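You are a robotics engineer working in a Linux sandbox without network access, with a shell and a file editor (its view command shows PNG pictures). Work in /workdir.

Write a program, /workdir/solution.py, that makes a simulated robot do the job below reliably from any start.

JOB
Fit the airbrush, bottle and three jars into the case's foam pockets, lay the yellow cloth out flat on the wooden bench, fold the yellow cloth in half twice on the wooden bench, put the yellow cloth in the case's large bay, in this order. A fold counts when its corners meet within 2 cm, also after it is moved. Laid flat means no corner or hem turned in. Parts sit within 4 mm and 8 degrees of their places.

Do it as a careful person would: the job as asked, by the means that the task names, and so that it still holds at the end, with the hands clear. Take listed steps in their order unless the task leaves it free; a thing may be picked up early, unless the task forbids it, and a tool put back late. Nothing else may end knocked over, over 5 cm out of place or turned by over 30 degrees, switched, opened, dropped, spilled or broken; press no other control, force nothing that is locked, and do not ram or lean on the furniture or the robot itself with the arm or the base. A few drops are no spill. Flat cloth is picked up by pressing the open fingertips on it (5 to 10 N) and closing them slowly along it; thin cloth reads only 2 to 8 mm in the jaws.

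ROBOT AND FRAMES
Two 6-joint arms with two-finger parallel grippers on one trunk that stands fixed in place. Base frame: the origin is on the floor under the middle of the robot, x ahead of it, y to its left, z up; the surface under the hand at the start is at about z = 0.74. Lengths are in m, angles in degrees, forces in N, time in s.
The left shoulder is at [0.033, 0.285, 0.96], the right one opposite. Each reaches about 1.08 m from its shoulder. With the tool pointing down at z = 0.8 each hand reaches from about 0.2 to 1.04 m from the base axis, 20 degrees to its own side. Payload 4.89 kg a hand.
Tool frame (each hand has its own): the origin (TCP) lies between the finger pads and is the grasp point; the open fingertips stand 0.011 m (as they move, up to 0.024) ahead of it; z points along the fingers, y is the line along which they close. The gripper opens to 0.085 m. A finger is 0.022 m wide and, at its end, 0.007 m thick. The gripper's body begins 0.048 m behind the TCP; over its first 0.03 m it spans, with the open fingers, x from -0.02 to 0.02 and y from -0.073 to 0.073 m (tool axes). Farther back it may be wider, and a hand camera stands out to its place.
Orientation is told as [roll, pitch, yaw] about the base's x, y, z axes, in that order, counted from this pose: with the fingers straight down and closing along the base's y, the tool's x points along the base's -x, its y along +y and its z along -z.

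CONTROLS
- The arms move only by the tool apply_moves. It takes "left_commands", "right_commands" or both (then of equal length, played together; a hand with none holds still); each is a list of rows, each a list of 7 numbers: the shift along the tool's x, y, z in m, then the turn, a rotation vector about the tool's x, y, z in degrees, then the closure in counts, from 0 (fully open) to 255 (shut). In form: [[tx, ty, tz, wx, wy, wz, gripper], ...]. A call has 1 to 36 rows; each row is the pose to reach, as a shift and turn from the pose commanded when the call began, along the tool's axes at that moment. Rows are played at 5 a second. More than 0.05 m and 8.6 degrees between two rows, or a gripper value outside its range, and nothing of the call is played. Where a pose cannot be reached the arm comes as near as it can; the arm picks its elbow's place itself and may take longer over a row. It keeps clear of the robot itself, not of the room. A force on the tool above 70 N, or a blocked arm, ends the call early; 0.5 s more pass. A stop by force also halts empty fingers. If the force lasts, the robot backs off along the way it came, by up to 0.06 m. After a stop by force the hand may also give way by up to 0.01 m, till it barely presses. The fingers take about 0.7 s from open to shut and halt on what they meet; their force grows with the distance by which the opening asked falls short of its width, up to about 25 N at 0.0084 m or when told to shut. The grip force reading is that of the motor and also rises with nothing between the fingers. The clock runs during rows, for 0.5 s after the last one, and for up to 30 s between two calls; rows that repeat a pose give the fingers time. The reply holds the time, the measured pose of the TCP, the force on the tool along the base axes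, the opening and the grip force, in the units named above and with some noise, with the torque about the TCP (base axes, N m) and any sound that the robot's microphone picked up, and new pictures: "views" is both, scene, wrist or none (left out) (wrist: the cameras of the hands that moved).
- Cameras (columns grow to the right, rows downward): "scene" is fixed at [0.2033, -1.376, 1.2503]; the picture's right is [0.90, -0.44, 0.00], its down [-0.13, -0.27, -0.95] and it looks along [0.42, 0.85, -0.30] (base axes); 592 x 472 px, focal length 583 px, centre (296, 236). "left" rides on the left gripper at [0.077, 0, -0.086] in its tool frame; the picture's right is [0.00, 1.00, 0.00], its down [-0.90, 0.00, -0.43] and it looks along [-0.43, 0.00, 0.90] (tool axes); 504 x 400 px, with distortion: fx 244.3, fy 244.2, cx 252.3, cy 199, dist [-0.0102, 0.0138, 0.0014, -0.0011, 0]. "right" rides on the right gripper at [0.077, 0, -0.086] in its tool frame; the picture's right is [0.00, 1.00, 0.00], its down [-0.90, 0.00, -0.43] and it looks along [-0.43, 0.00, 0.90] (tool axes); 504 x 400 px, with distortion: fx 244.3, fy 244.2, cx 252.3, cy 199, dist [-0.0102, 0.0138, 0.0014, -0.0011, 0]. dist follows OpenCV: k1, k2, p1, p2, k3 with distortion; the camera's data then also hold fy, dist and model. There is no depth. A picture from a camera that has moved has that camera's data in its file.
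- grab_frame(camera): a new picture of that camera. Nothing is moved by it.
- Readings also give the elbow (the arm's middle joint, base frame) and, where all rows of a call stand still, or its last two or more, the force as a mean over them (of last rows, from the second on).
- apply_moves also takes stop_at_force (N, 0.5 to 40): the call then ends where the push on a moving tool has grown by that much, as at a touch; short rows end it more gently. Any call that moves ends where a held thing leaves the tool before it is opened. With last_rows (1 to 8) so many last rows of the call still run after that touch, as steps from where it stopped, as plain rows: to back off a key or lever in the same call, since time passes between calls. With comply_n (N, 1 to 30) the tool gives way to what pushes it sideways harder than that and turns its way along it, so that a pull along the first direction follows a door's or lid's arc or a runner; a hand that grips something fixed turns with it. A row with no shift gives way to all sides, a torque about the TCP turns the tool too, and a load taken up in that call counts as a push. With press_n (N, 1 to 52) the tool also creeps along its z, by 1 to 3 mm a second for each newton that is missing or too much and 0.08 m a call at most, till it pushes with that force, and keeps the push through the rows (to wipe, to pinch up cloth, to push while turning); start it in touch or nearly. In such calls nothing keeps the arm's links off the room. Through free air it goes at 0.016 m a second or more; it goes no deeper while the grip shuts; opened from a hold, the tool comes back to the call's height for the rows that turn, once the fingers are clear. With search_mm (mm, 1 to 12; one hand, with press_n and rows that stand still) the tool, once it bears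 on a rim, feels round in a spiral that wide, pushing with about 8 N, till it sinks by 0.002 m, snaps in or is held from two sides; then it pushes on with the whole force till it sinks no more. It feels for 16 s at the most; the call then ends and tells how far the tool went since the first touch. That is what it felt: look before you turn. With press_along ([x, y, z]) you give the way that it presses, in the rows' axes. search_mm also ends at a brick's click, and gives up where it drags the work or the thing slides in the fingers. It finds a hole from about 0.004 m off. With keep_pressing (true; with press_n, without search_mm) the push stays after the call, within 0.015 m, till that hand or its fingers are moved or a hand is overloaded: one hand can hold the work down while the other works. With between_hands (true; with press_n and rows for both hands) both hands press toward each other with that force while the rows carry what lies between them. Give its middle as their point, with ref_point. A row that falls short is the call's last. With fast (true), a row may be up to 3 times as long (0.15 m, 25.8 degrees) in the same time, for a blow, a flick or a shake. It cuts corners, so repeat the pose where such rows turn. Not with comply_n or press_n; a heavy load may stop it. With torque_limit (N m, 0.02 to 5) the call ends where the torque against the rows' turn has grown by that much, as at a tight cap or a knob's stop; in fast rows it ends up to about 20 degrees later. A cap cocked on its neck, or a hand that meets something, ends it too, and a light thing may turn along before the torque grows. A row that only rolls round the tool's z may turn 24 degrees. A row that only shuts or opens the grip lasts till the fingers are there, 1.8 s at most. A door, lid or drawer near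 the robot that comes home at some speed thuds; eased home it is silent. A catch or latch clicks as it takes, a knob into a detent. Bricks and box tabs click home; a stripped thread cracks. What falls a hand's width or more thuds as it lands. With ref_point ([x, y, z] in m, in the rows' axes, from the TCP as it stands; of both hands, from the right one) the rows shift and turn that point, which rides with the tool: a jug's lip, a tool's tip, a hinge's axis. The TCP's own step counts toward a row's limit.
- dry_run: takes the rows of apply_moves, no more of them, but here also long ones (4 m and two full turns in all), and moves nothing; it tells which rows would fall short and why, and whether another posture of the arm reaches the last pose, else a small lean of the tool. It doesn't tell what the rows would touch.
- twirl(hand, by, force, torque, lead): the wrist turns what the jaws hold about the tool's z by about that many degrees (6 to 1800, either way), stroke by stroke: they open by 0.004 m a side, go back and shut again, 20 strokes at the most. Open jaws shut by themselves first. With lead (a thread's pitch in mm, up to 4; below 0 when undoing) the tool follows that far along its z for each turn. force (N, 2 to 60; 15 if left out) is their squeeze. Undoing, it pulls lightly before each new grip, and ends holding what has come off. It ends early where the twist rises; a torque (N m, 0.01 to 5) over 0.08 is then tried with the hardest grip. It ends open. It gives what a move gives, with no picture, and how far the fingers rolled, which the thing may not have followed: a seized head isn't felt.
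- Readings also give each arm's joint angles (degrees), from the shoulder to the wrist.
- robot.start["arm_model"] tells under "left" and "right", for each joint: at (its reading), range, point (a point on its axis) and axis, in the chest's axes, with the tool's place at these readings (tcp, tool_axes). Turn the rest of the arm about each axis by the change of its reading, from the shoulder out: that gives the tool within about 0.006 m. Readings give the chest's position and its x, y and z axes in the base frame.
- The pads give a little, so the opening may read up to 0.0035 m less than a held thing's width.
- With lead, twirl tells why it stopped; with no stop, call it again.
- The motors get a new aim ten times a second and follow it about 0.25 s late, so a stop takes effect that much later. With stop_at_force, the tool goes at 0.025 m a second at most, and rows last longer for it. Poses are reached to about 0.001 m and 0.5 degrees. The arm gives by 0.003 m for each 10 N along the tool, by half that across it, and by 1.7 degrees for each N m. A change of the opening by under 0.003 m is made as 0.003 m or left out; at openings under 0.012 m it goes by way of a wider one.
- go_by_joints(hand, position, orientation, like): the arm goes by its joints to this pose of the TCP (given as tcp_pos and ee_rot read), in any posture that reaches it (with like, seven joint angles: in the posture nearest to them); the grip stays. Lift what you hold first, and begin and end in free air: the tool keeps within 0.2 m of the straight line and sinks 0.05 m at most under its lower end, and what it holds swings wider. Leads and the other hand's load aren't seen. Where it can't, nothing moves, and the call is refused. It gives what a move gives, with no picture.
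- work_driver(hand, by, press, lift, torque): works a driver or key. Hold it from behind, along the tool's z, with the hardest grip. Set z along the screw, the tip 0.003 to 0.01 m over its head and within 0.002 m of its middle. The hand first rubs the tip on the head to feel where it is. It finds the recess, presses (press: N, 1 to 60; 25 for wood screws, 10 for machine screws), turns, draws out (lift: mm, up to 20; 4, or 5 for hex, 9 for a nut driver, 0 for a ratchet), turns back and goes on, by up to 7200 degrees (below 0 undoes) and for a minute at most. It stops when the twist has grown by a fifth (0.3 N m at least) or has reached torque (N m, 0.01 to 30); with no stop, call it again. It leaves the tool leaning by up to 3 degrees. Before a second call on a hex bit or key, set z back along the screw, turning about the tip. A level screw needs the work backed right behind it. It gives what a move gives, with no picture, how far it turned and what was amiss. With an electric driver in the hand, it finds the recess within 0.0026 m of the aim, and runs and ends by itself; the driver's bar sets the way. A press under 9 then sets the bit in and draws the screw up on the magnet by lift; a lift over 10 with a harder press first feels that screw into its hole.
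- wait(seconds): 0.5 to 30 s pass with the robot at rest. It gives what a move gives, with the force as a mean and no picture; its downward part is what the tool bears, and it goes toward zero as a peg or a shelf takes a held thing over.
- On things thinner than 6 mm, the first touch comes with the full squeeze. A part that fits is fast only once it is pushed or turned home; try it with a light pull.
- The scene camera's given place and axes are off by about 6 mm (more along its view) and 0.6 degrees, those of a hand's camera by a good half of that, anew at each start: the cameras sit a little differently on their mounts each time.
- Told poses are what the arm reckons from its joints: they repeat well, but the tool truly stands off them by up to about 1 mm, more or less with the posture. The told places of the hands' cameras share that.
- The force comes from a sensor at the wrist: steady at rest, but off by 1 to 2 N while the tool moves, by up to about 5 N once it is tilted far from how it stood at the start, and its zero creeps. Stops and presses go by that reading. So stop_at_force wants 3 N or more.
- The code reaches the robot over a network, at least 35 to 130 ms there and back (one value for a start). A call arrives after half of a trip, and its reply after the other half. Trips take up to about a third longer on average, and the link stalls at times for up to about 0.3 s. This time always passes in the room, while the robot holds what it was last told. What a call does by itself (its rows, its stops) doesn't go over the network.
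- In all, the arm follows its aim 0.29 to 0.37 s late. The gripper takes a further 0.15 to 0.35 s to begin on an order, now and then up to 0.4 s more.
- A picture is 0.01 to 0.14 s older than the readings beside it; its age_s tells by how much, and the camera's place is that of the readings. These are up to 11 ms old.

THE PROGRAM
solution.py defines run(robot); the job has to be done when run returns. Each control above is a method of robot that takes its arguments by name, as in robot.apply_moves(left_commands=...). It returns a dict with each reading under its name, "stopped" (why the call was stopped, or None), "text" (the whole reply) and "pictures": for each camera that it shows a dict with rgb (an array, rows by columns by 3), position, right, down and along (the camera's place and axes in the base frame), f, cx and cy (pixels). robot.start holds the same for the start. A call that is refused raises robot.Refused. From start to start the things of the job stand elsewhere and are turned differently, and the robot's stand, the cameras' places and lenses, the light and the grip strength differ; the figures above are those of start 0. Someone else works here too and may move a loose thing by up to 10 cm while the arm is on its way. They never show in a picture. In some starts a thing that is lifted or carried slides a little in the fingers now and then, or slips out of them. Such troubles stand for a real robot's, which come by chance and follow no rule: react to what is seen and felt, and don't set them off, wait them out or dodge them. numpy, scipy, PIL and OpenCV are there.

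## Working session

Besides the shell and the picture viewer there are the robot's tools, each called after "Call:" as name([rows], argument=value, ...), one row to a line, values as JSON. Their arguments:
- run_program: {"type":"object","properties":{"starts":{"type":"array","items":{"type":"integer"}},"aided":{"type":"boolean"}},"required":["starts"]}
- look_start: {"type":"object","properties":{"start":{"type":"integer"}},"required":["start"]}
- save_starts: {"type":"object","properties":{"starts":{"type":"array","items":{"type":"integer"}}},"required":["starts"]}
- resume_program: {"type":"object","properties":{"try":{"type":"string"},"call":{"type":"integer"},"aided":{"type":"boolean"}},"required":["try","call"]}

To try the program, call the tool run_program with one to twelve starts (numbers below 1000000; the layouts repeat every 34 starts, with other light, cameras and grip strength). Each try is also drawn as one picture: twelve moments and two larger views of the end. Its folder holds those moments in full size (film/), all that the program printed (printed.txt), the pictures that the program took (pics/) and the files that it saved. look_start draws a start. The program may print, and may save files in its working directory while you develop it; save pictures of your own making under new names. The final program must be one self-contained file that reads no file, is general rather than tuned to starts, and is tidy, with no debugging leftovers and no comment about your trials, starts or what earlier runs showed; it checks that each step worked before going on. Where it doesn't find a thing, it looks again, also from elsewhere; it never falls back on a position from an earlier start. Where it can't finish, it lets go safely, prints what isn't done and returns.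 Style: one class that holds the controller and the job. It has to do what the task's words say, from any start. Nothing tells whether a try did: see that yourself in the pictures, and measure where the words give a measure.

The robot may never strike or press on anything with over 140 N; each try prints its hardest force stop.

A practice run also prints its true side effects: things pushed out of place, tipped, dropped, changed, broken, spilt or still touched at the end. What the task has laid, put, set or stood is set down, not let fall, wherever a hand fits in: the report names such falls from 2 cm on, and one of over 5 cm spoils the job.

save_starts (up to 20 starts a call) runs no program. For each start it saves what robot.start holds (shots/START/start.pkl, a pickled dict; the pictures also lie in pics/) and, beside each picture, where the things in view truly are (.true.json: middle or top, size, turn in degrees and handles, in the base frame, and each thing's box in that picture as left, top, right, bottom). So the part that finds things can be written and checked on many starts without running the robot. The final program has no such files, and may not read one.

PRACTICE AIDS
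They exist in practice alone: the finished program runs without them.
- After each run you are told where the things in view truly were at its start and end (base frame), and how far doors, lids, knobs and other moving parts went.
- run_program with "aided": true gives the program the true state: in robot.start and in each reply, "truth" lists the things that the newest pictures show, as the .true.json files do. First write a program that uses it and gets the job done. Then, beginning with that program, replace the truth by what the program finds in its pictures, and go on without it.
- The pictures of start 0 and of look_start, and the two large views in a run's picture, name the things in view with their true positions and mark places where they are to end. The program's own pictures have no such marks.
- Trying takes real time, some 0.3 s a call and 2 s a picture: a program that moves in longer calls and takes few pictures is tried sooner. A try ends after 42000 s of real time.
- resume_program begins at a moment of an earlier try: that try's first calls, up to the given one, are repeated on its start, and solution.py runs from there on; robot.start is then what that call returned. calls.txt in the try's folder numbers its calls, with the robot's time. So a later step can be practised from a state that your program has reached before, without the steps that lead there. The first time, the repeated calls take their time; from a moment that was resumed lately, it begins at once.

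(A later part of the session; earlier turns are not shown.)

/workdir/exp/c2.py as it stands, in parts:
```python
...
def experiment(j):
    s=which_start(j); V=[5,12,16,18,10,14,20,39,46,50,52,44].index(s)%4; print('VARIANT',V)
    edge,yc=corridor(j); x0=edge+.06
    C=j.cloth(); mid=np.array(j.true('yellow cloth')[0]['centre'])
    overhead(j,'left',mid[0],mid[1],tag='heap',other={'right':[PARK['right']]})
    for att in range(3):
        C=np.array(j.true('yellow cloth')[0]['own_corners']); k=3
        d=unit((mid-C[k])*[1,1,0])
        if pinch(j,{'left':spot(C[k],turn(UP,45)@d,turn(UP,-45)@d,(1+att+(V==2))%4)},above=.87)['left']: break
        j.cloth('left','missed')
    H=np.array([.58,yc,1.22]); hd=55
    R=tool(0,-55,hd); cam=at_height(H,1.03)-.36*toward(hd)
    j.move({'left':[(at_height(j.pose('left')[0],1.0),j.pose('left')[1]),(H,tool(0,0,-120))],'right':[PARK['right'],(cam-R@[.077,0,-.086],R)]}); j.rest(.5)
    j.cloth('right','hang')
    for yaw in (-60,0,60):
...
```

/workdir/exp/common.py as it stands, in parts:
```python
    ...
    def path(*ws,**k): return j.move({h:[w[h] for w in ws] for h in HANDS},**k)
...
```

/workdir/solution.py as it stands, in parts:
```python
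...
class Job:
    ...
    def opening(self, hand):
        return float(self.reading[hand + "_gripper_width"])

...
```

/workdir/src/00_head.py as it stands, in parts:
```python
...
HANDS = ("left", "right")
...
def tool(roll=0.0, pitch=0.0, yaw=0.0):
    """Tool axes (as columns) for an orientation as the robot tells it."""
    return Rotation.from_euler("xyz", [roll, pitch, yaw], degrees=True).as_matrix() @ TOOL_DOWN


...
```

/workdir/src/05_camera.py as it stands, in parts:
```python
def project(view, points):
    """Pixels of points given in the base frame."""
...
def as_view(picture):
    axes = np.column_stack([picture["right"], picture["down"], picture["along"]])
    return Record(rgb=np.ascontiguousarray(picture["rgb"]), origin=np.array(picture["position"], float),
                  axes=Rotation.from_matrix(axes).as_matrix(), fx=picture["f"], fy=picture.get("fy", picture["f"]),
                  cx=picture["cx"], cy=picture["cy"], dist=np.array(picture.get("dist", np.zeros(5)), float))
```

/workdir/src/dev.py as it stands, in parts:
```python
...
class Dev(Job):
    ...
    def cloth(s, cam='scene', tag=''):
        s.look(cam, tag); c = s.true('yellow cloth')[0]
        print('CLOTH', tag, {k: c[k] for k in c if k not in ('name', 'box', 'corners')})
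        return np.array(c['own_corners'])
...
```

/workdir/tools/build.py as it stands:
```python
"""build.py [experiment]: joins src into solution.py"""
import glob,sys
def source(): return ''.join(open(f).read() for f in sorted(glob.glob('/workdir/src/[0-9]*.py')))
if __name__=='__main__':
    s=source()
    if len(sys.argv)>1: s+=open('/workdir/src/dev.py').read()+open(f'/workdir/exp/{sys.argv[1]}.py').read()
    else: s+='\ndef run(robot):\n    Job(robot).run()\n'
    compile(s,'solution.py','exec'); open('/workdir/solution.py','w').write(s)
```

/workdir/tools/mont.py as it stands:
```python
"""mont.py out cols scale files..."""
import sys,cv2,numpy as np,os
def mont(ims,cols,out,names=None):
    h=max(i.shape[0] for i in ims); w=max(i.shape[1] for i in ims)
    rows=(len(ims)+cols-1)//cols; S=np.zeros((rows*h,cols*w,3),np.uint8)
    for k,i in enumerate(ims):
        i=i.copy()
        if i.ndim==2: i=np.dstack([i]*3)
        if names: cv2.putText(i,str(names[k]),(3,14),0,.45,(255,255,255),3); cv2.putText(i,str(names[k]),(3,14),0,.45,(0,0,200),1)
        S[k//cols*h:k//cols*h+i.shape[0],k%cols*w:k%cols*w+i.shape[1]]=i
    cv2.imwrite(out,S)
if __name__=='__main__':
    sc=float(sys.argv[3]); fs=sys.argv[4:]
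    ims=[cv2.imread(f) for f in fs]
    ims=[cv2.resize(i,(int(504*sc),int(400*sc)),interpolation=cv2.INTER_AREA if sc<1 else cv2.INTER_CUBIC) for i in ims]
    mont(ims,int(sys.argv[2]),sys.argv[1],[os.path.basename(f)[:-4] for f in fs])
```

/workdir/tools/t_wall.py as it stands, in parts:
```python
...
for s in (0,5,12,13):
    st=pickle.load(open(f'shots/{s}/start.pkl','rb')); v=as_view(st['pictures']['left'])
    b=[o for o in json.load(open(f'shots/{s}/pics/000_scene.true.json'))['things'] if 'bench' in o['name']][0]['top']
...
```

```bash
cd /workdir; cat > tools/lib.py <<'E'
import pickle,json,sys,glob,os
sys.path.insert(0,'/workdir/tools')
from mont import mont
import build
exec(build.source())
def log(run): return pickle.load(open(glob.glob(f'/workdir/runs/{run}/log.pkl')[0],'rb'))
def bgr(v,sc=1):
    im=np.ascontiguousarray(v.rgb[...,::-1]); return im if sc==1 else cv2.resize(im,None,fx=sc,fy=sc,interpolation=cv2.INTER_AREA if sc<1 else cv2.INTER_CUBIC)
def true(e,name): return [o for o in (e['truth'] or []) if o['name']==name]
def corners_on(e,sc=1):
    v=as_view(e['pic']); im=bgr(v,sc); c=true(e,'yellow cloth')
    if c:
        for k,p in enumerate(project(v,c[0]['own_corners'])*sc):
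            cv2.circle(im,tuple(map(int,p)),4,(0,0,255),1); cv2.putText(im,str(k),(int(p[0])+5,int(p[1])),0,.4,(255,0,0),1)
    return im
E
python3 - <<'E'
exec(open('/workdir/tools/lib.py').read())
ims=[];nm=[]
for s in (5,12,16,10):
    L=log(f'005_start{s}')
    for e in [e for e in L if e['tag']=='hang']+[e for e in L if e['tag']=='cone']:
        im=corners_on(e); ims.append(im[:,102:402] if e['tag']=='hang' else im[:,152:452]); nm.append(f"{s} {e['tag']}")
mont(ims,5,'/workdir/v/a.png',nm)
E
```

```text
(no output)
```

View /workdir/v/a.png

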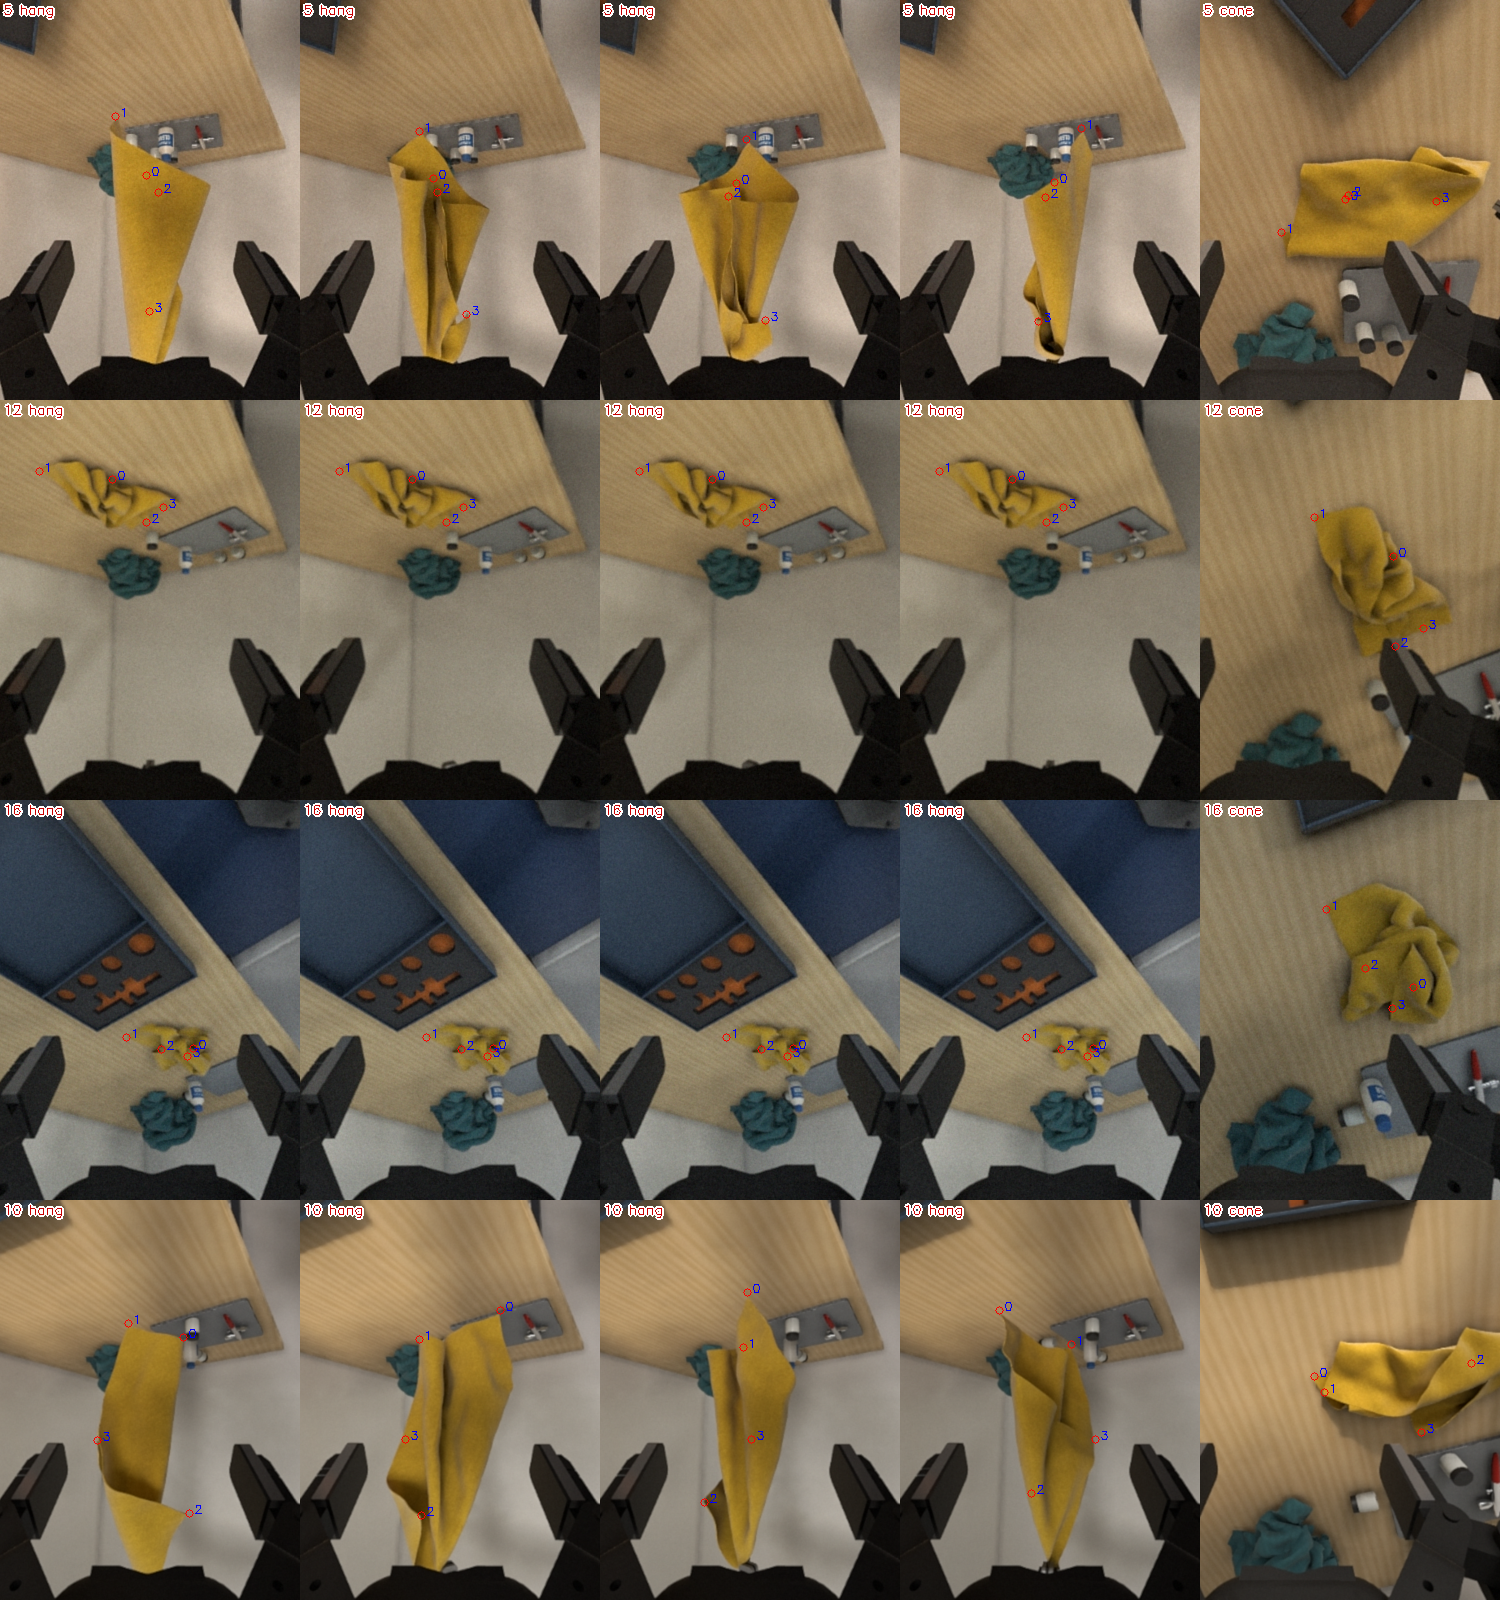

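```bash
cd /workdir
python3 - <<'E'
exec(open('/workdir/tools/lib.py').read())
ims=[];nm=[]
for s in (12,18,10,14,39):
    L=log(f'005_start{s}')
    for e in [e for e in L if e['tag']=='missed'][:3]:
        im=corners_on(e); ims.append(im[:330,82:422]); nm.append(f"{s} {e['cam']} w={e['reading'][e['cam']+'_gripper_width']}")
mont(ims[:12],6,'/workdir/v/a.png',nm)
E
grep -B4 -A1 PINCH runs/005_start12/printed.txt | head -14 | cut -c1-130;  grep -B1 "left the tool" runs/005_start{5,18,20,39}/printed.txt | cut -c16-190
```

```text
   [4/11] l [0.6632, 0.0894, 0.8702] [-0.1, -0.1, -70.4] w=0.0295 F=[-0.1, 0.6, 0.6] 
   [6/19] l [0.6624, 0.0887, 0.772] [0.2, 0.3, -70.4] w=0.0295 F=[0.6, 0.3, 0.5] 
   [14/94] l [0.6629, 0.0889, 0.766] [0.4, 0.0, -70.3] w=0.0016 F=[1.3, 1.5, 7.9] 
   [15/106] l [0.6625, 0.0889, 0.7914] [0.2, 0.1, -70.3] w=0.0 F=[-0.1, 0.1, 0.0] 
PINCH {'left': 0.0}
CLOTH missed {'centre': [0.692, 0.013, 0.763], 'top_z': 0.813, 'own_corners': [[0.661, -0.017, 0.746], [0.746, -0.105, 0.741], [0.
   [18/114] l [0.6576, 0.0861, 0.8708] [0.0, 0.1, -156.7] w=0.03 F=[-0.2, 0.4, -0.3] 
   [20/123] l [0.6572, 0.086, 0.772] [0.0, 0.0, -156.2] w=0.03 F=[-0.2, 0.4, 0.9] 
   [24/155] l [0.6576, 0.0848, 0.7662] [0.0, 0.0, -156.4] w=0.0 F=[0.4, -0.7, 7.9] 
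   [25/165] l [0.6575, 0.086, 0.7927] [-0.2, -0.2, -156.3] w=0.0 F=[-0.3, 0.2, 0.0] 
PINCH {'left': 0.0}
CLOTH missed {'centre': [0.691, 0.02, 0.76], 'top_z': 0.807, 'own_corners': [[0.66, -0.018, 0.745], [0.746, -0.105, 0.741], [0.697
   [27/170] l [0.6601, 0.0919, 0.8701] [0.1, -0.1, -111.9] w=0.03 F=[-0.1, 0.4, 0.0] 
   [29/178] l [0.6607, 0.0906, 0.7716] [0.1, -0.1, -112.0] w=0.03 F=[0.2, 0.6, 0.8] 
/printed.txt-   [32/247] l [0.8099, 0.1948, 1.1505] [0.2, -19.9, 0.0] w=0.0016 F=[-0.3, -0.2, -0.9] | r [0.4516, -0.3496, 0.9994] [0.1, -0.1, 45.1] w=0.0851 F=[-0.2, 0.1, -0.3
/printed.txt:   [35/277] l [0.5683, 0.229, 0.8629] [1.9, -2.3, -39.0] w=0.0 F=[0.0, 0.0, -0.1] stopped in row 14 (left hand): the held thing left the tool; the commanded pose 

8/printed.txt-   [66/542] l [0.4089, 0.2779, 1.1203] [-0.1, -1.5, -90.5] w=0.0018 F=[-0.5, -26.0, -1.4] | r [0.4079, 0.0704, 1.1214] [-0.2, -2.1, 90.1] w=0.0021 F=[-0.2, 25.9,
8/printed.txt:   [68/555] l [0.4116, 0.3062, 1.1201] [-0.1, 1.5, -89.6] w=0.0018 F=[-0.2, 0.0, -0.2] | r [0.4113, 0.0429, 1.1185] [0.0, 1.7, 89.5] w=0.0 F=[-0.1, -0.3, 0.3] st

0/printed.txt-CLOTH stretched {'centre': [0.474, 0.042, 1.041], 'top_z': 1.111, 'own_corners': [[0.502, 0.072, 0.876], [0.498, -0.019, 0.954], [0.461, -0.047, 1.098], [0.5, 0.
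0/printed.txt:   [54/464] l [0.5075, 0.2144, 1.0198] [-0.1, 3.6, -89.4] w=0.0 F=[-0.8, 0.0, 0.2] | r [0.506, -0.0825, 1.0191] [0.3, 3.7, 90.8] w=0.002 F=[-0.5, 0.2, -0.7] stop

9/printed.txt-   [52/426] r [0.613, 0.183, 0.768] [0.1, -0.1, 41.9] w=0.008 F=[0.5, 0.1, 7.2] 
9/printed.txt:   [53/435] r [0.612, 0.1827, 0.793] [0.1, 0.0, 42.0] w=0.0 F=[0.1, -0.5, -1.0] stopped in row 4 (right hand): the held thing left the tool; the commanded pose i

9/printed.txt-   [73/593] l [0.4682, 0.2564, 0.8673] [0.1, 0.4, -45.0] w=0.0015 F=[-0.2, -0.6, -0.7] | r [0.6037, 0.1853, 0.8731] [0.0, 0.2, 130.9] w=0.0 F=[-0.7, 0.6, -0.7] 
9/printed.txt:   [75/609] l [0.4619, 0.2955, 1.0715] [-0.1, -0.1, -81.6] w=0.0 F=[0.1, -0.6, -0.3] | r [0.4874, 0.1037, 1.0725] [-0.1, 0.1, 97.6] w=0.0 F=[0.0, 0.1, -0.9] stop
```

View /workdir/v/a.png

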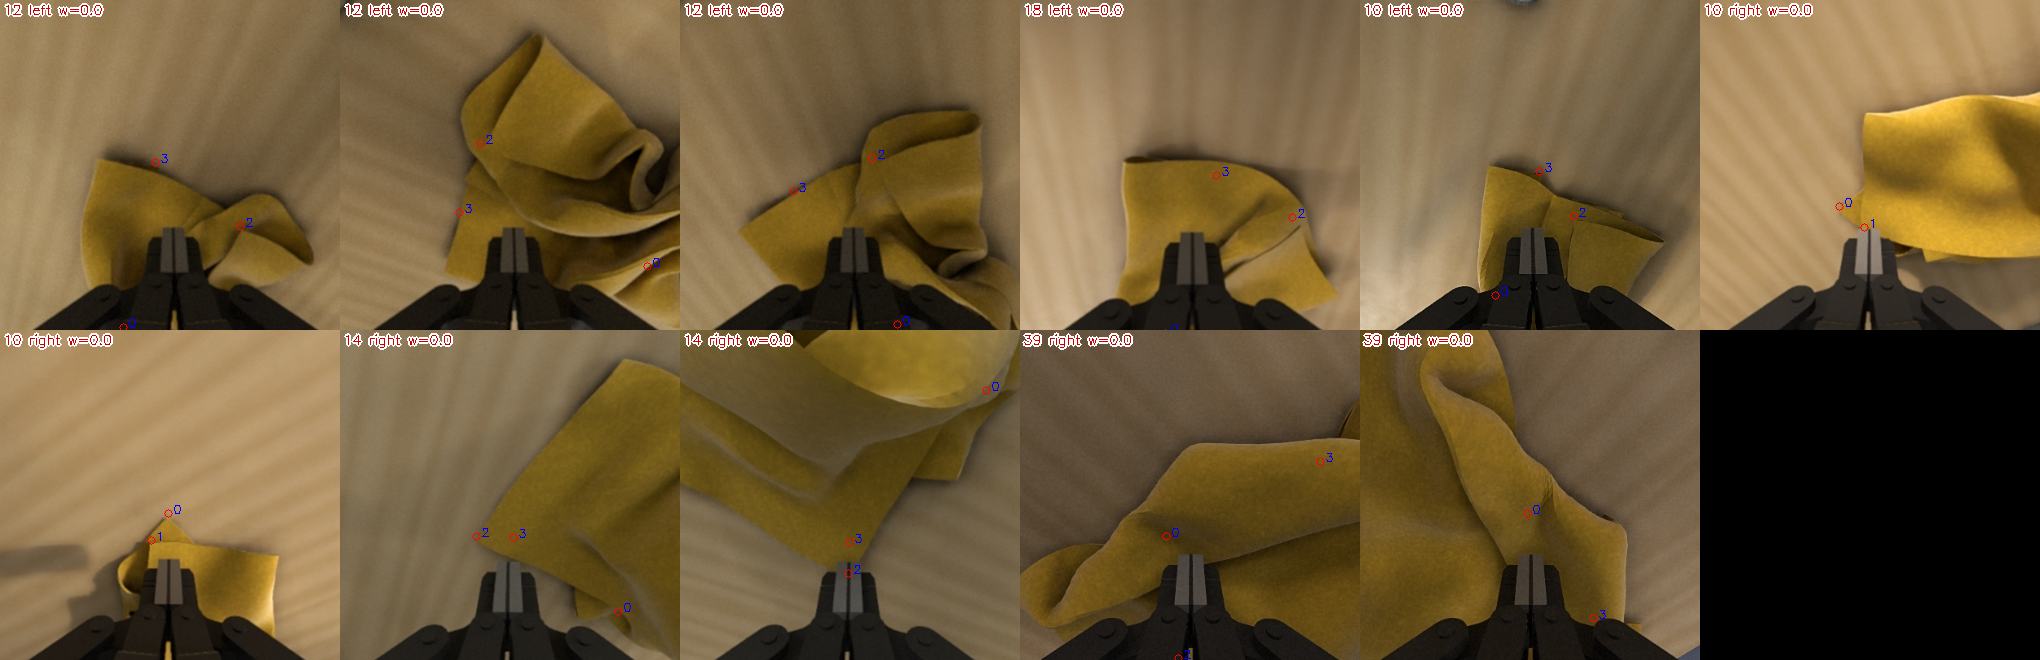

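```bash
cd /workdir
python3 - <<'E'
exec(open('/workdir/tools/lib.py').read())
S=np.zeros((500,500,3),np.uint8)+30; out=[]
for s in range(24):
    st=pickle.load(open(f'shots/{s}/start.pkl','rb'))
    for h in HANDS:
        v=as_view(st['pictures'][h]); im=cv2.GaussianBlur(v.rgb.astype(np.float32),(0,0),1)+2
        a=np.log(im[...,0]/im[...,1]); b=np.log(im[...,2]/im[...,1]); L=im[...,1]
        m=(L>70)&(b<-.2)&(b>-.7)&(a>0)&(a<.4); wa,wb=np.median(a[m]),np.median(b[m])
        y=(b<wb-.45)&(a<wa+.3)&(L>40)
        out.append((wa,wb,np.median(L[m]),np.median(a[y])-wa if y.sum()>200 else np.nan,np.median(b[y])-wb if y.sum()>200 else np.nan))
        k=(L>25)&(np.random.rand(*L.shape)<.05)
        px=np.clip(((a[k]-wa)*150+250).astype(int),0,499); py=np.clip(((b[k]-wb)*-130+200).astype(int),0,499)
        S[py,px]=v.rgb[k][:,::-1]
o=np.array(out); print(np.nanmin(o,0).round(2),np.nanmedian(o,0).round(2),np.nanmax(o,0).round(2))
S=cv2.resize(S,None,fx=1.6,fy=1.6,interpolation=0)
for t in np.arange(-1.5,1.6,.5):
    cv2.putText(S,f'{t:.1f}',(int((t*150+250)*1.6),790),0,.4,(255,255,255)); cv2.putText(S,f'{t:.1f}',(0,int((t*-130+200)*1.6)),0,.4,(255,255,255))
cv2.imwrite('v/a.png',S)
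L=log('005_start5')
for e in L:
    if e['tag']=='hang':
        p=np.array(e['reading']['left_tcp_pos']);R=tool(*e['reading']['left_ee_rot'])
        print(((np.array(true(e,'yellow cloth')[0]['own_corners'])-p)@R).round(3).tolist())
E
```

```text
[ 6.000e-02 -5.000e-01  7.755e+01  4.000e-02 -8.800e-01] [ 1.5000e-01 -3.0000e-01  1.2334e+02  8.0000e-02 -7.5000e-01] [ 2.100e-01 -2.300e-01  1.541e+02  1.000e-01 -5.300e-01]
[[-0.03, 0.002, 0.277], [-0.035, 0.048, 0.367], [-0.028, -0.015, 0.253], [0.025, 0.002, 0.084]]
[[-0.028, 0.002, 0.278], [-0.036, 0.047, 0.368], [-0.029, -0.017, 0.253], [0.025, -0.001, 0.084]]
[[-0.031, 0.003, 0.278], [-0.041, 0.046, 0.368], [-0.031, -0.016, 0.254], [0.026, -0.001, 0.084]]
[[-0.028, 0.003, 0.28], [-0.024, 0.049, 0.37], [-0.034, -0.012, 0.257], [0.026, -0.012, 0.085]]
```

View /workdir/v/a.png

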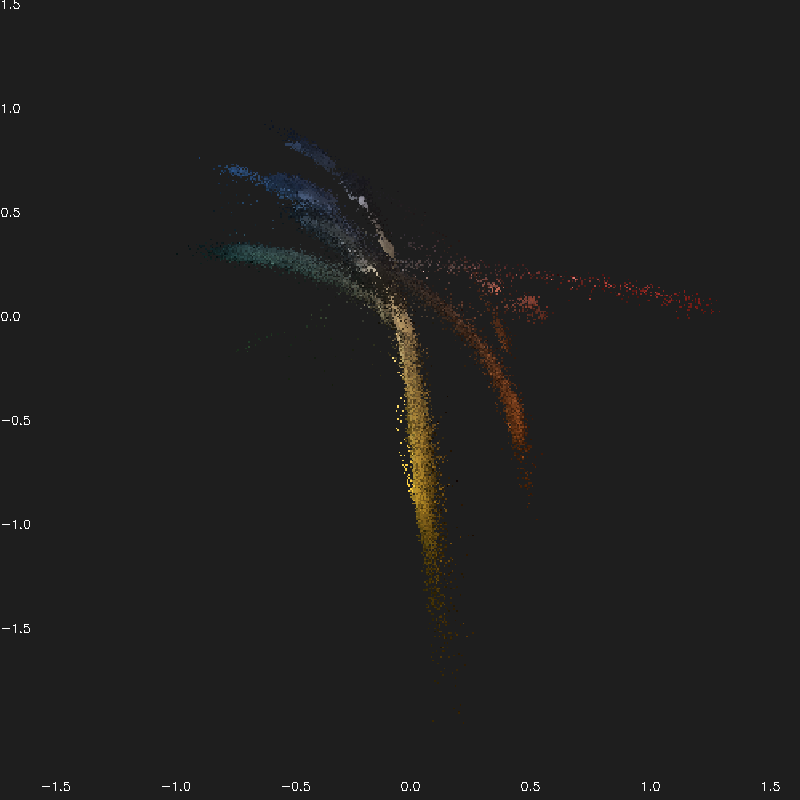

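```bash
cd /workdir; cat > src/06_colour.py <<'E'
def add_colours(view):
    """Gives a view its brightness and its red and blue tints, the tints counted from those of the wood."""
    soft = cv2.GaussianBlur(view.rgb.astype(np.float32), (0, 0), 0.8) + 2
    light = soft[..., 1]
    red, blue = np.log(soft[..., 0] / light), np.log(soft[..., 2] / light)
    woody = (light > 60) & (blue < -0.19) & (blue > -0.6) & (red > 0.02) & (red < 0.32)
    wood = [np.median(c[woody]) for c in (red, blue, light)] if woody.sum() > 5000 else (0.15, -0.32, 120.0)
    view.red, view.blue, view.light = red - wood[0], blue - wood[1], light / wood[2]
    return view


def disc(radius):
    return cv2.getStructuringElement(cv2.MORPH_ELLIPSE, (2 * radius + 1, 2 * radius + 1))


def opened(mask, radius):
    return cv2.morphologyEx(mask.astype(np.uint8), cv2.MORPH_OPEN, disc(radius)) > 0


def closed(mask, radius):
    return cv2.morphologyEx(mask.astype(np.uint8), cv2.MORPH_CLOSE, disc(radius)) > 0


def grown(mask, radius):
    return cv2.dilate(mask.astype(np.uint8), disc(radius)) > 0


def patches(mask, least):
    """The mask's connected patches of at least so many pixels, the largest first."""
    count, labels, stats, _ = cv2.connectedComponentsWithStats(mask.astype(np.uint8))
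    order = sorted(range(1, count), key=lambda k: -stats[k, cv2.CC_STAT_AREA])
    return [labels == k for k in order if stats[k, cv2.CC_STAT_AREA] >= least]


def sample(image, pixels, outside=0.0):
    """The image's values at pixel positions of any shape."""
    pixels = np.asarray(pixels)
    return ndimage.map_coordinates(np.asarray(image, np.float32), [pixels[..., 1], pixels[..., 0]], order=1, cval=outside)


def yellow(view):
    """Mask of the yellow cloth."""
    hue = (view.red > -0.2) & (view.red < 0.1 - 0.2 * view.blue) & (view.red < 0.26)
    sure = opened(hue & (view.blue < -0.45) & (view.light > 0.25), 2)
    likely = opened(hue & (view.blue < -0.24) & (view.light > 0.06), 1)
    mask = np.zeros_like(likely)
    for patch in patches(likely, 40):
        if (patch & sure).sum() > 0.1 * patch.sum():
            mask |= patch
    return ndimage.binary_fill_holes(closed(mask, 3))


E
python3 - <<'E'
exec(open('/workdir/tools/lib.py').read())
ims=[]
def show(v):
    add_colours(v); m=yellow(v); im=bgr(v)
    cs,_=cv2.findContours(m.astype(np.uint8),0,1); cv2.drawContours(im,cs,-1,(255,0,255),1)
    ys,xs=np.nonzero(m); cx,cy=int(np.clip(xs.mean(),150,354)),int(np.clip(ys.mean(),150,250))
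    ims.append(im[cy-150:cy+150,cx-150:cx+150])
for s in (5,10,18,20,39):
    L=log(f'005_start{s}')
    for e in [e for e in L if e['tag']=='hang'][1:3]+[e for e in L if e['tag']=='cone']: show(as_view(e['pic']))
for s in (1,3,23):
    st=pickle.load(open(f'shots/{s}/start.pkl','rb')); show(as_view(st['pictures']['left']))
mont(ims,6,'v/a.png')
E
```

```text
(no output)
```

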